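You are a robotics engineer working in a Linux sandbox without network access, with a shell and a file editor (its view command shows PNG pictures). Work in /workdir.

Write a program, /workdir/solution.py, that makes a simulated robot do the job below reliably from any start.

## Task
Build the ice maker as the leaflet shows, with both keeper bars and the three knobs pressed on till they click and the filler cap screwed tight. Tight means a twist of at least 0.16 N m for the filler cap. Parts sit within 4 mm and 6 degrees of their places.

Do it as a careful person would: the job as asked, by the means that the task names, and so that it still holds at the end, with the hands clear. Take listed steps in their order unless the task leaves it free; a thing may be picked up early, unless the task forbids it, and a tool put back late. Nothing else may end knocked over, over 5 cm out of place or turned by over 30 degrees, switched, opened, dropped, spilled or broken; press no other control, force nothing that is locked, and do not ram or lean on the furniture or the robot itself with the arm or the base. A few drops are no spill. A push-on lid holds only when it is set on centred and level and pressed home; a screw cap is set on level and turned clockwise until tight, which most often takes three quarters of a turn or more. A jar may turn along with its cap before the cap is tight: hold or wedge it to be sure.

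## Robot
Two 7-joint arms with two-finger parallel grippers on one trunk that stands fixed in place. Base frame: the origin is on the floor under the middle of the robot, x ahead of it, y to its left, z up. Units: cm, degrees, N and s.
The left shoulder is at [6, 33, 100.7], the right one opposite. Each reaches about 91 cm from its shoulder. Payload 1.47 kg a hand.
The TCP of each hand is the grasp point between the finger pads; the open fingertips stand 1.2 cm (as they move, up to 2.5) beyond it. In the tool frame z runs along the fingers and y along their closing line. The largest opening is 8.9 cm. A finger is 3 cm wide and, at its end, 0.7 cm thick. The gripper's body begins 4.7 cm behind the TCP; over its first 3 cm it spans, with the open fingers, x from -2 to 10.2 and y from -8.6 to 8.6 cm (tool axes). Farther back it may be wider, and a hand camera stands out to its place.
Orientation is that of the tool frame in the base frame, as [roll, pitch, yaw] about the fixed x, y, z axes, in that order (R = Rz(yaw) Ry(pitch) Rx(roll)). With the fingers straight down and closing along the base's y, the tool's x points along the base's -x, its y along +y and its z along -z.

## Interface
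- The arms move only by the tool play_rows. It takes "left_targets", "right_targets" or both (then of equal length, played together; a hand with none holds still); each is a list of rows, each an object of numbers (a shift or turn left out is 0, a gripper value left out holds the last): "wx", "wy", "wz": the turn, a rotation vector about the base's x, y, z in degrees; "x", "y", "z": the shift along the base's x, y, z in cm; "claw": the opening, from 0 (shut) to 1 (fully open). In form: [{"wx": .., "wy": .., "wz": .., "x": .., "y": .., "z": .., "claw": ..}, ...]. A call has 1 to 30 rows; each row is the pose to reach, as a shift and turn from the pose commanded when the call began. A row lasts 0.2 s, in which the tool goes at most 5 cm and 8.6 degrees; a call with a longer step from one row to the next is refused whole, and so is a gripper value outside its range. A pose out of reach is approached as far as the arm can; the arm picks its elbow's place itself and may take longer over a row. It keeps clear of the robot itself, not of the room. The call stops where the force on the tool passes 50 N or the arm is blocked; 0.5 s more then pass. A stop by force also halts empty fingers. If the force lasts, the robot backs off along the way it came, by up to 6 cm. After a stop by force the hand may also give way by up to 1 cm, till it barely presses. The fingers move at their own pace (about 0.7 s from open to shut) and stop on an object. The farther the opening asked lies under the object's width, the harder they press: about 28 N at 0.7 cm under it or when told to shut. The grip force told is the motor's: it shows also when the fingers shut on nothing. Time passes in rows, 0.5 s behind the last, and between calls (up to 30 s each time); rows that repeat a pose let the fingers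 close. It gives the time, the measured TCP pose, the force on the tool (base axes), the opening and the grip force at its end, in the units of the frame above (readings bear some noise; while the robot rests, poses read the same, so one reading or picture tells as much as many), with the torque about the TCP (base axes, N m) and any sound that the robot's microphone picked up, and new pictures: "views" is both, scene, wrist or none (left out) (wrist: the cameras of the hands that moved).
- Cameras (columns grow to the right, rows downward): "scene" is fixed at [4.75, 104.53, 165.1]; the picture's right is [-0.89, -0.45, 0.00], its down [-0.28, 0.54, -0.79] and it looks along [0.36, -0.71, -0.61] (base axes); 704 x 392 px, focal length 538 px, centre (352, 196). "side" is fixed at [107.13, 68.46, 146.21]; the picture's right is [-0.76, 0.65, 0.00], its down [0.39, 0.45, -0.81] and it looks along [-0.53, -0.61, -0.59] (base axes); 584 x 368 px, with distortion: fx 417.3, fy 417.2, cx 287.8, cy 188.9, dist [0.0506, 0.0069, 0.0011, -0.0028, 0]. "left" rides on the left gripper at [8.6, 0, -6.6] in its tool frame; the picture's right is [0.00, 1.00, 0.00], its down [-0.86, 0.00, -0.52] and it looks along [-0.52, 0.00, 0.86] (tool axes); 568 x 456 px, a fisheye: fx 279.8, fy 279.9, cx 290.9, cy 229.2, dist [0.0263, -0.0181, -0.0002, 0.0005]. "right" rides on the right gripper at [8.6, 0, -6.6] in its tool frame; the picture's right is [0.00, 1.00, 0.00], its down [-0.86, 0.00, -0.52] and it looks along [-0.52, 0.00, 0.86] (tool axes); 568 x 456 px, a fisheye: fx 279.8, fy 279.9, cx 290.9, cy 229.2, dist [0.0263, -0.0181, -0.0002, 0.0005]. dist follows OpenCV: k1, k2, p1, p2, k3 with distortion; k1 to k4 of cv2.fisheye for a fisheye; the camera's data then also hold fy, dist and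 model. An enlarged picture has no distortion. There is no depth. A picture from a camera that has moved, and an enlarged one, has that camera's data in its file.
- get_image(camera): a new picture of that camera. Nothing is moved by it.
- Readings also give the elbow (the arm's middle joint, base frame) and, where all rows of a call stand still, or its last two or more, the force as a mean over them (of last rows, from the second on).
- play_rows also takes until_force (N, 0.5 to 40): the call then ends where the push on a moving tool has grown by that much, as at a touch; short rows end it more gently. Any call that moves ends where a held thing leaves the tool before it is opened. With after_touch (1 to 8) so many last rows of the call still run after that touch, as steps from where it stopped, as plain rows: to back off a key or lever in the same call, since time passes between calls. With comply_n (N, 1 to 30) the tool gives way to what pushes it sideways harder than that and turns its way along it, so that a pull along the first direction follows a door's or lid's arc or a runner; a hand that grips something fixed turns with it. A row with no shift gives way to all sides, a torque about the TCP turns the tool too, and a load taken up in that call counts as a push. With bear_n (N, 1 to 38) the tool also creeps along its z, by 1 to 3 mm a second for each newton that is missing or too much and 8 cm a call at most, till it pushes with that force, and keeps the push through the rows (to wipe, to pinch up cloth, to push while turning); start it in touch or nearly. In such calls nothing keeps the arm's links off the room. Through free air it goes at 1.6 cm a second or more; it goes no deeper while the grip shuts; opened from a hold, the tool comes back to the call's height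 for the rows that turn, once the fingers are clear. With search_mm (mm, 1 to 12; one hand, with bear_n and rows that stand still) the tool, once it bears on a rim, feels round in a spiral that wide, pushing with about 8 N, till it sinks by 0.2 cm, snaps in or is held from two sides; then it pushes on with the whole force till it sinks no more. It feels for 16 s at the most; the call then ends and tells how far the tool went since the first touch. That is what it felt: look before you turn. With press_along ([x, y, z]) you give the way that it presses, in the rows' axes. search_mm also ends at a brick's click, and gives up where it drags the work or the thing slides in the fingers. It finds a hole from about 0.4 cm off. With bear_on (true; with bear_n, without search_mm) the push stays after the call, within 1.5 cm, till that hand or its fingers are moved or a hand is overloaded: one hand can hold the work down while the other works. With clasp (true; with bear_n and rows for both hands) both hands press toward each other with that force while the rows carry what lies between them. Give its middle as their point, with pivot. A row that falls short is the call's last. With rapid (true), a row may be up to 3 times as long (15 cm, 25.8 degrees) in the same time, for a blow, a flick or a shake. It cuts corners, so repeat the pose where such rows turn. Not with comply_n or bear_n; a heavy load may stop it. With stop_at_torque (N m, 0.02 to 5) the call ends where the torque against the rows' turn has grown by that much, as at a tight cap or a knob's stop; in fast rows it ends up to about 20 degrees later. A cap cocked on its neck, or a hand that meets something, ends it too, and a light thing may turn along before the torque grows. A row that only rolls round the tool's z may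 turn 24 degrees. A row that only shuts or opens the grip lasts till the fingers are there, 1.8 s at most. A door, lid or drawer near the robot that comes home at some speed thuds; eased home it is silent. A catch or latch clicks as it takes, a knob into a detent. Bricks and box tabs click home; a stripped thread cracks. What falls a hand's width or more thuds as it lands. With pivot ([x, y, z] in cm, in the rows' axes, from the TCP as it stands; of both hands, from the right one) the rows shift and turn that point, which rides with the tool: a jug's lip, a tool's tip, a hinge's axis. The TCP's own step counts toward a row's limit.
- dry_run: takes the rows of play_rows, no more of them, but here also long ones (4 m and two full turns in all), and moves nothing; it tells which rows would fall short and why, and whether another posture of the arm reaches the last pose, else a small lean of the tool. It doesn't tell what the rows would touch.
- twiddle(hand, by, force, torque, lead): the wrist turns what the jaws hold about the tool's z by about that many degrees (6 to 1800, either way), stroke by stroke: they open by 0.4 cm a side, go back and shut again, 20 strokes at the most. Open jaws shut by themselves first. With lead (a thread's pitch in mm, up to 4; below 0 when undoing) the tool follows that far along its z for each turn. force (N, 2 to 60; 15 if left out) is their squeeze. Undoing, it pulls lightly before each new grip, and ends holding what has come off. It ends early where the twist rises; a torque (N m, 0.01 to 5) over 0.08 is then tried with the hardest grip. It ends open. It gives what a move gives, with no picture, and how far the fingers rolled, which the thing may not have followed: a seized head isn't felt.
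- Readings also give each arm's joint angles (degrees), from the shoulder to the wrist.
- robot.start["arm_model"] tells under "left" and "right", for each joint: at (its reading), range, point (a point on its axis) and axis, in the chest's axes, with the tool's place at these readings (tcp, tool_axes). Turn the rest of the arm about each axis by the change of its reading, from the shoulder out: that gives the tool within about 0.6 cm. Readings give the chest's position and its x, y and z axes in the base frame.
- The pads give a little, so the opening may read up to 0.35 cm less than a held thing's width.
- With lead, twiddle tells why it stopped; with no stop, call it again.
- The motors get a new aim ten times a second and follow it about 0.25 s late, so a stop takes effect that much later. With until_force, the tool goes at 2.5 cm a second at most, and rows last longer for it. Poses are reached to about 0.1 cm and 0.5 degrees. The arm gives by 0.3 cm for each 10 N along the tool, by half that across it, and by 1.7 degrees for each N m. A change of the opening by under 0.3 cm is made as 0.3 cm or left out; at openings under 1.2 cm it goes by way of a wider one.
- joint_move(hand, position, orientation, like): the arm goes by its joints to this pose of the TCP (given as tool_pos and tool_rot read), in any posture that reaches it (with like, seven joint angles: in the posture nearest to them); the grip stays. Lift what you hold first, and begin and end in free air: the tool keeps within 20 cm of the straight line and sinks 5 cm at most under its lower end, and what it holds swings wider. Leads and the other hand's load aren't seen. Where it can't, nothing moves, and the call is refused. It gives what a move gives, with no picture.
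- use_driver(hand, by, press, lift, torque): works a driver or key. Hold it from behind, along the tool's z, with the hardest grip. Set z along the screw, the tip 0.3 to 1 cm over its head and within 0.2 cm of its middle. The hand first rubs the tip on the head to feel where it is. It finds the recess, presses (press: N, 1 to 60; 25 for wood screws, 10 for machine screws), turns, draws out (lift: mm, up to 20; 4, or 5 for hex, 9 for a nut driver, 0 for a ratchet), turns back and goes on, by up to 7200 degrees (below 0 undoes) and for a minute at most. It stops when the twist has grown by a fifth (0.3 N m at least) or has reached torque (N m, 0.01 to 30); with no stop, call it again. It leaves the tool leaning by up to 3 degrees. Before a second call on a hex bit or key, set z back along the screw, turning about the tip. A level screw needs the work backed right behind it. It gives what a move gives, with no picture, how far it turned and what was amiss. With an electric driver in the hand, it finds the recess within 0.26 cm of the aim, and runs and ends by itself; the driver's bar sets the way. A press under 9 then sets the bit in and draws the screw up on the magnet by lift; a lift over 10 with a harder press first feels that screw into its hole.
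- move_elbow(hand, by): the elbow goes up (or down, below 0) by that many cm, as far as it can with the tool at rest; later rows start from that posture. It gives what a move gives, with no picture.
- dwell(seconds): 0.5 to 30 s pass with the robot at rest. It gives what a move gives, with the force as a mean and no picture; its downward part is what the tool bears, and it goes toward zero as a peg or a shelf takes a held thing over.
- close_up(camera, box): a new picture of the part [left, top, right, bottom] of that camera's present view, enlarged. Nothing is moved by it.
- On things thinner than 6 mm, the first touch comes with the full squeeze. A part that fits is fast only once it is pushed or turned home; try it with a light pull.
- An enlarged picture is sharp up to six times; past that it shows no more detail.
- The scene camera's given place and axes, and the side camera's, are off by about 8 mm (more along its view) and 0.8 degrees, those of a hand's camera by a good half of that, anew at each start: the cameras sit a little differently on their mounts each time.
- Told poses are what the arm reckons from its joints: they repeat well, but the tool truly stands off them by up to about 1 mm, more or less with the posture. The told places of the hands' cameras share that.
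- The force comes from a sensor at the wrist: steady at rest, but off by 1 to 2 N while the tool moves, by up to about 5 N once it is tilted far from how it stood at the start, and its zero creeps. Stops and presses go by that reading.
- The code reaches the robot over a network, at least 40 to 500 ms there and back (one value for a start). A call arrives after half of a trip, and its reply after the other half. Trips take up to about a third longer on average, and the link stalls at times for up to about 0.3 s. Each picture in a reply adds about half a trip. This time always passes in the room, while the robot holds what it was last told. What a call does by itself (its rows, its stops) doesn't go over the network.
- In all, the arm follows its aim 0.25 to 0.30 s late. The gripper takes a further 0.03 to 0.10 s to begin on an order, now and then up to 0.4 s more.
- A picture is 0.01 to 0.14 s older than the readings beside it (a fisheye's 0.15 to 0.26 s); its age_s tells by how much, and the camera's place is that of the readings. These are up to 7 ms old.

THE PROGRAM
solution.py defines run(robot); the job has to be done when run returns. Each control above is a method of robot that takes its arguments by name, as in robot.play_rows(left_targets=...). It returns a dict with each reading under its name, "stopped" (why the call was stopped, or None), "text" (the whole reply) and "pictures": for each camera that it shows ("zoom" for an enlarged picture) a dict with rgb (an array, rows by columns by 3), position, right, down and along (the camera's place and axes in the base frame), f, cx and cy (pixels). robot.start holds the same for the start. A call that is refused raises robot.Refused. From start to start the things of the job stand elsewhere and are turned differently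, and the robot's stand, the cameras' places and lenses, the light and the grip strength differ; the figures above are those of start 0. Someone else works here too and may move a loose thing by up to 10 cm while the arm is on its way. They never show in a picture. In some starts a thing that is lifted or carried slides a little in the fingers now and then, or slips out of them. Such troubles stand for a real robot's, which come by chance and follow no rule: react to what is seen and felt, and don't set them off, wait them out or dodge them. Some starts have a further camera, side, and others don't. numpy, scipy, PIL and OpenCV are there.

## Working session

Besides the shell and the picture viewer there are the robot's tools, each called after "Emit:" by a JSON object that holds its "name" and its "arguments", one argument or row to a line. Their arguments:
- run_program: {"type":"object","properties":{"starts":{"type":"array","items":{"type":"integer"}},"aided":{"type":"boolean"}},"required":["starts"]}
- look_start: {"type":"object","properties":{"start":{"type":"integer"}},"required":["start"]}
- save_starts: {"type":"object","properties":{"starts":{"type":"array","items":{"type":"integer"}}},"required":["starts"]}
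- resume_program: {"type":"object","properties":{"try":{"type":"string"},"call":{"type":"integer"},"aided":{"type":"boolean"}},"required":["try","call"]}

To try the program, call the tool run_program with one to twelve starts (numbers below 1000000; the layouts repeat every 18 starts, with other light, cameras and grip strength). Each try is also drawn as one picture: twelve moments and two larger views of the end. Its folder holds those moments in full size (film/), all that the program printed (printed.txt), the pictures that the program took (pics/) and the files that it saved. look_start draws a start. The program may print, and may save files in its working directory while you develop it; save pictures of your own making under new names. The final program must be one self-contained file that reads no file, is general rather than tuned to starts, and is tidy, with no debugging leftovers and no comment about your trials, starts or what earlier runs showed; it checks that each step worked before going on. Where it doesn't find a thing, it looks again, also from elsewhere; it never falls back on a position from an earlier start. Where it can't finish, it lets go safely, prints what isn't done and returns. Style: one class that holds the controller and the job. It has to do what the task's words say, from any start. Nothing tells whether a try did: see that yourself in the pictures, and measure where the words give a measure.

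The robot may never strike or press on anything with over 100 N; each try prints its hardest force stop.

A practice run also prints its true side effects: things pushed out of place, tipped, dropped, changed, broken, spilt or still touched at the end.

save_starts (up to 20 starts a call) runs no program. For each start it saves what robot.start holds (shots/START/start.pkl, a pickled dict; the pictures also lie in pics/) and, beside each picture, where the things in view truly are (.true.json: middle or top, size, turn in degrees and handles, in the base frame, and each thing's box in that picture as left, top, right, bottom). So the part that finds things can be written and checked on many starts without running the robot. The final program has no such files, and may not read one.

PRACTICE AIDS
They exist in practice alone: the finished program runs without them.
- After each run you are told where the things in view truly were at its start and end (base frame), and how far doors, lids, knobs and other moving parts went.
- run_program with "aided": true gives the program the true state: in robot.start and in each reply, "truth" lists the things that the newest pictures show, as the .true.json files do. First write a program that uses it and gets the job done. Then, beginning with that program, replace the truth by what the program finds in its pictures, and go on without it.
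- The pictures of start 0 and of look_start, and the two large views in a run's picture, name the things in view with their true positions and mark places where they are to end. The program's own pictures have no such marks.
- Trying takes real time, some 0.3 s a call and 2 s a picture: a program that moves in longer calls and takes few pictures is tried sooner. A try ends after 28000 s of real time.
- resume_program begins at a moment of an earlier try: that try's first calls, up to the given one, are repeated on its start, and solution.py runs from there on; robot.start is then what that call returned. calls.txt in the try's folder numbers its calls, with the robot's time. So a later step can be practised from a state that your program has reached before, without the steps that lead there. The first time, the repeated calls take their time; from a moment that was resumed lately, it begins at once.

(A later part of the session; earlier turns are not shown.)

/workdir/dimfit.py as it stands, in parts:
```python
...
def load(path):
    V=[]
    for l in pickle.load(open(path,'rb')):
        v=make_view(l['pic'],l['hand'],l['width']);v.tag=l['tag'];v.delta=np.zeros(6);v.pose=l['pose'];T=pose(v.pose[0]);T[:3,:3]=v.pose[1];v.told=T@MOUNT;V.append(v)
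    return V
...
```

Emit:
{"name": "run_program", "arguments": {
  "starts": [0,2,3,4,5,6,7,8,9,10,11,12],
  "aided": true
}}

```text
start 0: the program ran to its end; ended at 12 s after 6 calls; force stops 0; side effects: none; picture: runs/013_start0/film.png
truly, at the start (base frame, cm): ice maker frame middle [63.7, 5.3, 80.0], turned -37.0 degrees; ice drawer middle [58.3, 41.4, 77.0], turned -98.0 degrees; ice tray middle [73.1, -14.2, 76.5], turned -90.0 degrees; ice tray middle [73.1, -23.0, 76.5], turned -90.0 degrees; ice tray middle [73.2, -31.8, 76.5], turned -90.0 degrees; ice maker cover middle [73.4, 32.4, 76.8], turned -99.0 degrees; water strainer middle [47.2, -27.4, 75.9], turned -172.0 degrees; keeper bar middle [61.6, -23.0, 75.4], turned -90.0 degrees; keeper bar middle [57.4, -23.0, 75.4], turned -90.0 degrees; twist knob middle [51.2, -11.2, 76.2], turned -90.0 degrees; twist knob middle [51.2, -16.8, 76.2], turned -90.0 degrees; twist knob middle [51.2, -22.4, 76.2], turned -90.0 degrees; filler cap middle [47.7, -35.5, 76.1], turned 9.0 degrees
truly, at the end (base frame, cm): ice maker frame middle [63.7, 5.3, 80.0], turned -37.0 degrees; ice drawer middle [58.3, 41.4, 77.0], turned -98.0 degrees; ice tray middle [73.1, -14.2, 76.5], turned -90.0 degrees; ice tray middle [73.1, -23.0, 76.5], turned -90.0 degrees; ice tray middle [73.2, -31.8, 76.5], turned -90.0 degrees; ice maker cover middle [73.4, 32.4, 76.8], turned -99.0 degrees; water strainer middle [47.2, -27.4, 75.9], turned -172.0 degrees; keeper bar middle [61.6, -23.0, 75.4], turned -90.0 degrees; keeper bar middle [57.4, -23.0, 75.4], turned -90.0 degrees; twist knob middle [51.2, -11.2, 76.2], turned -90.0 degrees; twist knob middle [51.2, -16.8, 76.2], turned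 -90.0 degrees; twist knob middle [51.2, -22.4, 76.2], turned -90.0 degrees; filler cap middle [47.7, -35.5, 76.1], turned 9.0 degrees; ice maker parts board middle [65.0, -23.0, 74.5], turned -90.0 degrees; ice maker top board middle [64.6, 33.8, 74.4], turned -99.0 degrees

start 2: the program ran to its end; ended at 11 s after 6 calls; force stops 0; side effects: none; picture: runs/013_start2/film.png
truly, at the start (base frame, cm): ice maker frame middle [65.1, 5.6, 80.0], turned -12.0 degrees; ice drawer middle [53.5, 36.0, 77.0], turned -91.0 degrees; ice tray middle [73.1, -13.7, 76.5], turned -89.0 degrees; ice tray middle [73.2, -22.5, 76.5], turned -89.0 degrees; ice tray middle [73.4, -31.3, 76.5], turned -89.0 degrees; ice maker cover middle [73.6, 31.8, 76.8], turned 94.0 degrees; water strainer middle [51.7, -27.8, 76.3], turned -89.0 degrees; keeper bar middle [61.7, -22.7, 75.4], turned -89.0 degrees; keeper bar middle [57.5, -22.7, 75.4], turned -89.0 degrees; twist knob middle [51.2, -11.0, 76.2], turned -89.0 degrees; twist knob middle [51.2, -16.6, 76.2], turned -89.0 degrees; twist knob middle [51.3, -22.2, 76.2], turned -89.0 degrees; filler cap middle [48.5, -35.5, 76.1], turned 174.0 degrees
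truly, at the end (base frame, cm): ice maker frame middle [65.1, 5.6, 80.0], turned -12.0 degrees; ice drawer middle [53.5, 36.0, 77.0], turned -91.0 degrees; ice tray middle [73.1, -13.7, 76.5], turned -89.0 degrees; ice tray middle [73.2, -22.5, 76.5], turned -89.0 degrees; ice tray middle [73.4, -31.3, 76.5], turned -89.0 degrees; ice maker cover middle [73.6, 31.8, 76.8], turned 94.0 degrees; water strainer middle [51.7, -27.8, 76.3], turned -89.0 degrees; keeper bar middle [61.7, -22.7, 75.4], turned -89.0 degrees; keeper bar middle [57.5, -22.7, 75.4], turned -89.0 degrees; twist knob middle [51.2, -11.0, 76.2], turned -89.0 degrees; twist knob middle [51.2, -16.6, 76.2], turned -89.0 degrees; twist knob middle [51.3, -22.2, 76.2], turned -89.0 degrees; filler cap middle [48.5, -35.5, 76.1], turned 174.0 degrees; ice maker parts board middle [65.1, -22.6, 74.5], turned -89.0 degrees; ice maker top board middle [62.5, 35.8, 74.4], turned -91.0 degrees

start 3: the program ran to its end; ended at 13 s after 6 calls; force stops 0; side effects: none; picture: runs/013_start3/film.png
truly, at the start (base frame, cm): ice maker frame middle [54.8, 4.8, 80.0], turned -1.0 degrees; ice drawer middle [47.3, 34.0, 77.0], turned -93.0 degrees; ice tray middle [63.1, -14.2, 76.5], turned -90.0 degrees; ice tray middle [63.1, -23.0, 76.5], turned -90.0 degrees; ice tray middle [63.1, -31.8, 76.5], turned -90.0 degrees; ice maker cover middle [65.2, 32.9, 76.8], turned -93.0 degrees; water strainer middle [41.5, -28.0, 76.3], turned -90.0 degrees; keeper bar middle [51.6, -23.0, 75.4], turned -90.0 degrees; keeper bar middle [47.4, -23.0, 75.4], turned -90.0 degrees; twist knob middle [41.2, -11.2, 76.2], turned -90.0 degrees; twist knob middle [41.2, -16.8, 76.2], turned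 -90.0 degrees; twist knob middle [41.2, -22.4, 76.2], turned -90.0 degrees; filler cap middle [41.5, -34.4, 76.3], turned -90.0 degrees; ice maker parts board middle [55.0, -23.0, 74.5], turned -90.0 degrees
truly, at the end (base frame, cm): ice maker frame middle [54.8, 4.8, 80.0], turned -1.0 degrees; ice drawer middle [47.3, 34.0, 77.0], turned -93.0 degrees; ice tray middle [63.1, -14.2, 76.5], turned -90.0 degrees; ice tray middle [63.1, -23.0, 76.5], turned -90.0 degrees; ice tray middle [63.1, -31.8, 76.5], turned -90.0 degrees; ice maker cover middle [65.2, 32.9, 76.8], turned -93.0 degrees; water strainer middle [41.5, -28.0, 76.3], turned -90.0 degrees; keeper bar middle [51.6, -23.0, 75.4], turned -90.0 degrees; keeper bar middle [47.4, -23.0, 75.4], turned -90.0 degrees; twist knob middle [41.2, -11.2, 76.2], turned -90.0 degrees; twist knob middle [41.2, -16.8, 76.2], turned -90.0 degrees; twist knob middle [41.2, -22.4, 76.2], turned -90.0 degrees; filler cap middle [41.5, -34.4, 76.3], turned -90.0 degrees; ice maker parts board middle [55.0, -23.0, 74.5], turned -90.0 degrees; ice maker top board middle [56.3, 33.5, 74.4], turned -93.0 degrees; ice maker leaflet middle [88.7, 10.7, 87.3], turned -89.0 degrees

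start 4: the program ran to its end; ended at 14 s after 6 calls; force stops 0; side effects: none; picture: runs/013_start4/film.png
truly, at the start (base frame, cm): ice maker frame middle [64.6, 16.3, 80.0], turned -4.0 degrees; ice drawer middle [51.4, 43.9, 77.0], turned -100.0 degrees; ice tray middle [68.1, -9.2, 76.5], turned -90.0 degrees; ice tray middle [68.1, -18.0, 76.5], turned -90.0 degrees; ice tray middle [68.2, -26.8, 76.5], turned -90.0 degrees; ice maker cover middle [69.1, 40.8, 76.8], turned -100.0 degrees; water strainer middle [46.5, -23.0, 76.3], turned -90.0 degrees; keeper bar middle [56.6, -18.0, 75.4], turned -90.0 degrees; keeper bar middle [52.8, -8.6, 75.4], turned -94.0 degrees; twist knob middle [46.2, -6.2, 76.2], turned -90.0 degrees; twist knob middle [46.2, -11.8, 76.2], turned -90.0 degrees; twist knob middle [46.2, -17.4, 76.2], turned -90.0 degrees; filler cap middle [46.5, -29.4, 76.3], turned -90.0 degrees; ice maker parts board middle [60.0, -18.0, 74.5], turned -90.0 degrees
truly, at the end (base frame, cm): ice maker frame middle [64.6, 16.3, 80.0], turned -4.0 degrees; ice drawer middle [51.4, 43.9, 77.0], turned -100.0 degrees; ice tray middle [68.1, -9.2, 76.5], turned -90.0 degrees; ice tray middle [68.1, -18.0, 76.5], turned -90.0 degrees; ice tray middle [68.2, -26.8, 76.5], turned -90.0 degrees; ice maker cover middle [69.1, 40.8, 76.8], turned -100.0 degrees; water strainer middle [46.5, -23.0, 76.3], turned -90.0 degrees; keeper bar middle [56.6, -18.0, 75.4], turned -90.0 degrees; keeper bar middle [52.8, -8.6, 75.4], turned -94.0 degrees; twist knob middle [46.2, -6.2, 76.2], turned -90.0 degrees; twist knob middle [46.2, -11.8, 76.2], turned -90.0 degrees; twist knob middle [46.2, -17.4, 76.2], turned -90.0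 degrees; filler cap middle [46.5, -29.4, 76.3], turned -90.0 degrees; ice maker parts board middle [60.0, -18.0, 74.5], turned -90.0 degrees

start 5: the program ran to its end; ended at 11 s after 6 calls; force stops 0; side effects: none; picture: runs/013_start5/film.png
truly, at the start (base frame, cm): ice maker frame middle [58.6, 8.7, 80.0], turned 85.0 degrees; ice drawer middle [46.5, 35.7, 77.0], turned -90.0 degrees; ice tray middle [63.1, -9.2, 76.5], turned -90.0 degrees; ice tray middle [63.1, -18.0, 76.5], turned -90.0 degrees; ice tray middle [63.2, -26.8, 76.5], turned -90.0 degrees; ice maker cover middle [67.5, 33.7, 76.8], turned -90.0 degrees; water strainer middle [41.5, -23.0, 76.3], turned -90.0 degrees; keeper bar middle [51.6, -18.0, 75.4], turned -90.0 degrees; keeper bar middle [48.1, -25.5, 75.4], turned -85.0 degrees; twist knob middle [41.2, -6.2, 76.2], turned -90.0 degrees; twist knob middle [41.2, -11.8, 76.2], turned -90.0 degrees; twist knob middle [41.2, -17.4, 76.2], turned -90.0 degrees; filler cap middle [41.5, -29.4, 76.3], turned -90.0 degrees; ice maker parts board middle [55.0, -18.0, 74.5], turned -90.0 degrees
truly, at the end (base frame, cm): ice maker frame middle [58.6, 8.7, 80.0], turned 85.0 degrees; ice drawer middle [46.5, 35.7, 77.0], turned -90.0 degrees; ice tray middle [63.1, -9.2, 76.5], turned -90.0 degrees; ice tray middle [63.1, -18.0, 76.5], turned -90.0 degrees; ice tray middle [63.2, -26.8, 76.5], turned -90.0 degrees; ice maker cover middle [67.5, 33.7, 76.8], turned -90.0 degrees; water strainer middle [41.5, -23.0, 76.3], turned -90.0 degrees; keeper bar middle [51.6, -18.0, 75.4], turned -90.0 degrees; keeper bar middle [48.1, -25.5, 75.4], turned -85.0 degrees; twist knob middle [41.2, -6.2, 76.2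], turned -90.0 degrees; twist knob middle [41.2, -11.8, 76.2], turned -90.0 degrees; twist knob middle [41.2, -17.4, 76.2], turned -90.0 degrees; filler cap middle [41.5, -29.4, 76.3], turned -90.0 degrees; ice maker parts board middle [55.0, -18.0, 74.5], turned -90.0 degrees; ice maker top board middle [58.6, 33.7, 74.4], turned -90.0 degrees; ice maker leaflet middle [89.5, 17.6, 87.3], turned -86.0 degrees

start 6: the program ran to its end; ended at 13 s after 6 calls; force stops 0; side effects: none; picture: runs/013_start6/film.png
truly, at the start (base frame, cm): ice maker frame middle [62.6, 9.7, 80.0], turned -18.0 degrees; ice drawer middle [53.2, 41.0, 77.0], turned -91.0 degrees; ice tray middle [67.7, -9.0, 76.5], turned -87.0 degrees; ice tray middle [68.2, -17.8, 76.5], turned -87.0 degrees; ice tray middle [68.7, -26.5, 76.5], turned -87.0 degrees; ice maker cover middle [71.1, 40.7, 76.8], turned -91.0 degrees; water strainer middle [46.9, -24.0, 76.3], turned -87.0 degrees; keeper bar middle [56.7, -18.4, 75.4], turned -87.0 degrees; keeper bar middle [52.5, -18.7, 75.4], turned -87.0 degrees; twist knob middle [45.7, -7.2, 76.2], turned -87.0 degrees; twist knob middle [46.0, -12.8, 76.2], turned -87.0 degrees; twist knob middle [46.3, -18.4, 76.2], turned -87.0 degrees; filler cap middle [47.3, -30.4, 76.3], turned -87.0 degrees; ice maker parts board middle [60.1, -18.2, 74.5], turned -87.0 degrees
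truly, at the end (base frame, cm): ice maker frame middle [62.6, 9.7, 80.0], turned -18.0 degrees; ice drawer middle [53.2, 41.0, 77.0], turned -91.0 degrees; ice tray middle [67.7, -9.0, 76.5], turned -87.0 degrees; ice tray middle [68.2, -17.8, 76.5], turned -87.0 degrees; ice tray middle [68.7, -26.5, 76.5], turned -87.0 degrees; ice maker cover middle [71.1, 40.7, 76.8], turned -91.0 degrees; water strainer middle [46.9, -24.0, 76.3], turned -87.0 degrees; keeper bar middle [56.7, -18.4, 75.4], turned -87.0 degrees; keeper bar middle [52.5, -18.7, 75.4], turned -87.0 degrees; twist knob middle [45.7, -7.2, 76.2], turned -87.0 degrees; twist knob middle [46.0, -12.8, 76.2], turned -87.0 degrees; twist knob middle [46.3, -18.4, 76.2], turned -87.0 degrees; filler cap middle [47.3, -30.4, 76.3], turned -87.0 degrees; ice maker parts board middle [60.1, -18.2, 74.5], turned -87.0 degrees

start 7: the program ran to its end; ended at 11 s after 6 calls; force stops 0; side effects: none; picture: runs/013_start7/film.png
truly, at the start (base frame, cm): ice maker frame middle [71.9, 2.6, 80.0], turned -37.0 degrees; ice drawer middle [55.1, 29.8, 77.0], turned -87.0 degrees; ice tray middle [71.8, -18.9, 76.5], turned -86.0 degrees; ice tray middle [72.4, -27.6, 76.5], turned -86.0 degrees; ice tray middle [73.0, -36.4, 76.5], turned -86.0 degrees; ice maker cover middle [73.0, 30.7, 76.8], turned -87.0 degrees; water strainer middle [51.1, -34.0, 76.3], turned -86.0 degrees; keeper bar middle [60.9, -28.4, 75.4], turned -86.0 degrees; keeper bar middle [56.7, -28.6, 75.4], turned -86.0 degrees; twist knob middle [49.8, -17.3, 76.2], turned -86.0 degrees; twist knob middle [50.1, -22.8, 76.2], turned -86.0 degrees; twist knob middle [50.5, -28.4, 76.2], turned -86.0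 degrees; filler cap middle [47.4, -40.4, 76.1], turned 14.0 degrees; ice maker parts board middle [64.3, -28.2, 74.5], turned -86.0 degrees; ice maker top board middle [64.1, 30.3, 74.4], turned -87.0 degrees
truly, at the end (base frame, cm): ice maker frame middle [71.9, 2.6, 80.0], turned -37.0 degrees; ice drawer middle [55.1, 29.8, 77.0], turned -87.0 degrees; ice tray middle [71.8, -18.9, 76.5], turned -86.0 degrees; ice tray middle [72.4, -27.6, 76.5], turned -86.0 degrees; ice tray middle [73.0, -36.4, 76.5], turned -86.0 degrees; ice maker cover middle [73.0, 30.7, 76.8], turned -87.0 degrees; water strainer middle [51.1, -34.0, 76.3], turned -86.0 degrees; keeper bar middle [60.9, -28.4, 75.4], turned -86.0 degrees; keeper bar middle [56.7, -28.6, 75.4], turned -86.0 degrees; twist knob middle [49.8, -17.3, 76.2], turned -86.0 degrees; twist knob middle [50.1, -22.8, 76.2], turned -86.0 degrees; twist knob middle [50.5, -28.4, 76.2], turned -86.0 degrees; filler cap middle [47.4, -40.4, 76.1], turned 14.0 degrees; ice maker parts board middle [64.3, -28.2, 74.5], turned -86.0 degrees; ice maker top board middle [64.1, 30.3, 74.4], turned -87.0 degrees

start 8: the program ran to its end; ended at 11 s after 6 calls; force stops 0; side effects: none; picture: runs/013_start8/film.png
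truly, at the start (base frame, cm): ice maker frame middle [60.6, 9.5, 80.0], turned 94.0 degrees; ice drawer middle [52.9, 41.2, 77.0], turned 175.0 degrees; ice tray middle [68.1, -9.2, 76.5], turned -90.0 degrees; ice tray middle [68.1, -18.0, 76.5], turned -90.0 degrees; ice tray middle [68.2, -26.8, 76.5], turned -90.0 degrees; ice maker cover middle [71.6, 38.4, 76.8], turned -95.0 degrees; water strainer middle [46.5, -23.0, 76.3], turned -90.0 degrees; keeper bar middle [56.6, -18.0, 75.4], turned -90.0 degrees; keeper bar middle [52.4, -18.0, 75.4], turned -90.0 degrees; twist knob middle [46.2, -6.2, 76.2], turned -90.0 degrees; twist knob middle [46.2, -11.8, 76.2], turned -90.0 degrees; twist knob middle [46.2, -17.4, 76.2], turned -90.0 degrees; filler cap middle [46.5, -29.4, 76.3], turned -90.0 degrees; ice maker parts board middle [60.0, -18.0, 74.5], turned -90.0 degrees
truly, at the end (base frame, cm): ice maker frame middle [60.6, 9.5, 80.0], turned 94.0 degrees; ice drawer middle [52.9, 41.2, 77.0], turned 175.0 degrees; ice tray middle [68.1, -9.2, 76.5], turned -90.0 degrees; ice tray middle [68.1, -18.0, 76.5], turned -90.0 degrees; ice tray middle [68.2, -26.8, 76.5], turned -90.0 degrees; ice maker cover middle [71.6, 38.4, 76.8], turned -95.0 degrees; water strainer middle [46.5, -23.0, 76.3], turned -90.0 degrees; keeper bar middle [56.6, -18.0, 75.4], turned -90.0 degrees; keeper bar middle [52.4, -18.0, 75.4], turned -90.0 degrees; twist knob middle [46.2, -6.2, 76.2], turned -90.0 degrees; twist knob middle [46.2, -11.8, 76.2], turned -90.0 degrees; twist knob middle [46.2, -17.4, 76.2], turned -90.0 degrees; filler cap middle [46.5, -29.4, 76.3], turned -90.0 degrees; ice maker parts board middle [60.0, -18.0, 74.5], turned -90.0 degrees

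start 9: the program ran to its end; ended at 10 s after 6 calls; force stops 0; side effects: none; picture: runs/013_start9/film.png
truly, at the start (base frame, cm): ice maker frame middle [68.5, 12.6, 80.0], turned -48.0 degrees; ice drawer middle [56.5, 43.0, 77.0], turned 80.0 degrees; ice tray middle [72.2, -8.8, 76.5], turned -90.0 degrees; ice tray middle [72.3, -17.6, 76.5], turned -90.0 degrees; ice tray middle [72.3, -26.4, 76.5], turned -90.0 degrees; ice maker cover middle [76.1, 40.8, 76.8], turned -93.0 degrees; water strainer middle [50.7, -22.8, 76.3], turned -90.0 degrees; keeper bar middle [60.7, -17.7, 75.4], turned -90.0 degrees; keeper bar middle [56.5, -17.7, 75.4], turned -90.0 degrees; twist knob middle [50.2, -6.0, 76.2], turned -90.0 degrees; twist knob middle [50.3, -11.6, 76.2], turned -90.0 degrees; twist knob middle [50.3, -17.2, 76.2], turned -90.0 degrees; filler cap middle [50.7, -29.2, 76.3], turned -90.0 degrees; ice maker parts board middle [64.1, -17.7, 74.5], turned -90.0 degrees
truly, at the end (base frame, cm): ice maker frame middle [68.5, 12.6, 80.0], turned -48.0 degrees; ice drawer middle [56.5, 43.0, 77.0], turned 80.0 degrees; ice tray middle [72.2, -8.8, 76.5], turned -90.0 degrees; ice tray middle [72.3, -17.6, 76.5], turned -90.0 degrees; ice tray middle [72.3, -26.4, 76.5], turned -90.0 degrees; ice maker cover middle [76.1, 40.8, 76.8], turned -93.0 degrees; water strainer middle [50.7, -22.8, 76.3], turned -90.0 degrees; keeper bar middle [60.7, -17.7, 75.4], turned -90.0 degrees; keeper bar middle [56.5, -17.7, 75.4], turned -90.0 degrees; twist knob middle [50.2, -6.0, 76.2], turned -90.0 degrees; twist knob middle [50.3, -11.6, 76.2], turned -90.0 degrees; twist knob middle [50.3, -17.2, 76.2], turned -90.0 degrees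; filler cap middle [50.7, -29.2, 76.3], turned -90.0 degrees; ice maker parts board middle [64.1, -17.7, 74.5], turned -90.0 degrees

start 10: the program ran to its end; ended at 11 s after 6 calls; force stops 0; side effects: none; picture: runs/013_start10/film.png
truly, at the start (base frame, cm): ice maker frame middle [66.9, 12.3, 80.0], turned -85.0 degrees; ice drawer middle [54.0, 41.9, 77.0], turned 83.0 degrees; ice tray middle [71.4, -9.0, 76.5], turned -87.0 degrees; ice tray middle [71.9, -17.8, 76.5], turned -87.0 degrees; ice tray middle [72.4, -26.5, 76.5], turned -87.0 degrees; ice maker cover middle [74.8, 37.3, 76.8], turned -89.0 degrees; water strainer middle [50.6, -23.9, 76.3], turned -87.0 degrees; keeper bar middle [60.4, -18.4, 75.4], turned -87.0 degrees; keeper bar middle [56.2, -18.6, 75.4], turned -87.0 degrees; twist knob middle [49.4, -7.2, 76.2], turned -87.0 degrees; twist knob middle [49.7, -12.8, 76.2], turned -87.0 degrees; twist knob middle [50.0, -18.4, 76.2], turned -87.0 degrees; filler cap middle [50.9, -30.3, 76.3], turned -87.0 degrees; ice maker parts board middle [63.8, -18.2, 74.5], turned -87.0 degrees
truly, at the end (base frame, cm): ice maker frame middle [66.9, 12.3, 80.0], turned -85.0 degrees; ice drawer middle [54.0, 41.9, 77.0], turned 83.0 degrees; ice tray middle [71.4, -9.0, 76.5], turned -87.0 degrees; ice tray middle [71.9, -17.8, 76.5], turned -87.0 degrees; ice tray middle [72.4, -26.5, 76.5], turned -87.0 degrees; ice maker cover middle [74.8, 37.3, 76.8], turned -89.0 degrees; water strainer middle [50.6, -23.9, 76.3], turned -87.0 degrees; keeper bar middle [60.4, -18.4, 75.4], turned -87.0 degrees; keeper bar middle [56.2, -18.6, 75.4], turned -87.0 degrees; twist knob middle [49.4, -7.2, 76.2],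 turned -87.0 degrees; twist knob middle [49.7, -12.8, 76.2], turned -87.0 degrees; twist knob middle [50.0, -18.4, 76.2], turned -87.0 degrees; filler cap middle [50.9, -30.3, 76.3], turned -87.0 degrees; ice maker parts board middle [63.8, -18.2, 74.5], turned -87.0 degrees

start 11: the program ran to its end; ended at 11 s after 6 calls; force stops 0; side effects: none; picture: runs/013_start11/film.png
truly, at the start (base frame, cm): ice maker frame middle [71.3, 6.6, 80.0], turned 96.0 degrees; ice drawer middle [53.2, 25.2, 77.0], turned -91.0 degrees; ice tray middle [71.3, -14.1, 76.5], turned -88.0 degrees; ice tray middle [71.6, -22.9, 76.5], turned -88.0 degrees; ice tray middle [71.9, -31.7, 76.5], turned -88.0 degrees; ice maker cover middle [73.9, 35.0, 76.8], turned -90.0 degrees; water strainer middle [50.1, -28.6, 76.3], turned -88.0 degrees; keeper bar middle [60.0, -23.3, 75.4], turned -88.0 degrees; keeper bar middle [55.9, -23.4, 75.4], turned -88.0 degrees; twist knob middle [49.3, -11.8, 76.2], turned -88.0 degrees; twist knob middle [49.5, -17.4, 76.2], turned -88.0 degrees; twist knob middle [49.6, -23.0, 76.2], turned -88.0 degrees; filler cap middle [50.3, -35.0, 76.3], turned -88.0 degrees; ice maker parts board middle [63.4, -23.2, 74.5], turned -88.0 degrees
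truly, at the end (base frame, cm): ice maker frame middle [71.3, 6.6, 80.0], turned 96.0 degrees; ice drawer middle [53.2, 25.2, 77.0], turned -91.0 degrees; ice tray middle [71.3, -14.1, 76.5], turned -88.0 degrees; ice tray middle [71.6, -22.9, 76.5], turned -88.0 degrees; ice tray middle [71.9, -31.7, 76.5], turned -88.0 degrees; ice maker cover middle [73.9, 35.0, 76.8], turned -90.0 degrees; water strainer middle [50.1, -28.6, 76.3], turned -88.0 degrees; keeper bar middle [60.0, -23.3, 75.4], turned -88.0 degrees; keeper bar middle [55.9, -23.4, 75.4], turned -88.0 degrees; twist knob middle [49.3, -11.8, 76.2], turned -88.0 degrees; twist knob middle [49.5, -17.4, 76.2], turned -88.0 degrees; twist knob middle [49.6, -23.0, 76.2], turned -88.0 degrees; filler cap middle [50.3, -35.0, 76.3], turned -88.0 degrees; ice maker parts board middle [63.4, -23.2, 74.5], turned -88.0 degrees; ice maker top board middle [65.0, 35.0, 74.4], turned -90.0 degrees

start 12: the program ran to its end; ended at 11 s after 6 calls; force stops 0; side effects: none; picture: runs/013_start12/film.png
truly, at the start (base frame, cm): ice maker frame middle [49.9, 5.8, 80.0], turned 38.0 degrees; ice drawer middle [37.4, 35.2, 77.0], turned 96.0 degrees; ice tray middle [58.1, -19.2, 76.5], turned -90.0 degrees; ice tray middle [58.1, -28.0, 76.5], turned -90.0 degrees; ice tray middle [58.1, -36.8, 76.5], turned -90.0 degrees; ice maker cover middle [58.6, 29.7, 76.8], turned -5.0 degrees; water strainer middle [36.5, -33.0, 76.3], turned -90.0 degrees; keeper bar middle [46.6, -28.0, 75.4], turned -90.0 degrees; keeper bar middle [41.8, -17.8, 75.4], turned 95.0 degrees; twist knob middle [36.2, -16.2, 76.2], turned -90.0 degrees; twist knob middle [36.2, -21.8, 76.2], turned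 -90.0 degrees; twist knob middle [36.2, -27.4, 76.2], turned -90.0 degrees; filler cap middle [36.5, -39.4, 76.3], turned -90.0 degrees; ice maker parts board middle [50.0, -28.0, 74.5], turned -90.0 degrees; ice maker top board middle [49.1, 34.4, 74.4], turned -93.0 degrees; ice maker leaflet middle [82.7, -6.6, 87.3], turned -80.0 degrees
truly, at the end (base frame, cm): ice maker frame middle [49.9, 5.8, 80.0], turned 38.0 degrees; ice drawer middle [37.4, 35.2, 77.0], turned 96.0 degrees; ice tray middle [58.1, -19.2, 76.5], turned -90.0 degrees; ice tray middle [58.1, -28.0, 76.5], turned -90.0 degrees; ice tray middle [58.1, -36.8, 76.5], turned -90.0 degrees; ice maker cover middle [58.6, 29.7, 76.8], turned -5.0 degrees; water strainer middle [36.5, -33.0, 76.3], turned -90.0 degrees; keeper bar middle [46.6, -28.0, 75.4], turned -90.0 degrees; keeper bar middle [41.8, -17.8, 75.4], turned 95.0 degrees; twist knob middle [36.2, -16.2, 76.2], turned -90.0 degrees; twist knob middle [36.2, -21.8, 76.2], turned -90.0 degrees; twist knob middle [36.2, -27.4, 76.2], turned -90.0 degrees; filler cap middle [36.5, -39.4, 76.3], turned -90.0 degrees; ice maker parts board middle [50.0, -28.0, 74.5], turned -90.0 degrees; ice maker leaflet middle [82.7, -6.6, 87.3], turned -80.0 degrees; ice maker top board middle [49.1, 34.4, 74.4], turned -93.0 degrees
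```

```bash
cd /workdir; python3 - <<'E'
import pickle,cv2,numpy as np
rows=[]
for s in (0,7,11,12):
    L=pickle.load(open(f'runs/013_start{s}/log.pkl','rb'))
    rows.append(np.vstack([cv2.resize(l['pic']['rgb'],(420,420),interpolation=cv2.INTER_AREA) for l in L]))
cv2.imwrite('v/a.png',np.hstack(rows)[...,::-1]);print(L[0]['pic']['f'],L[0]['pic']['rgb'].shape)
E
```

```text
387.8 (568, 568, 3)
```

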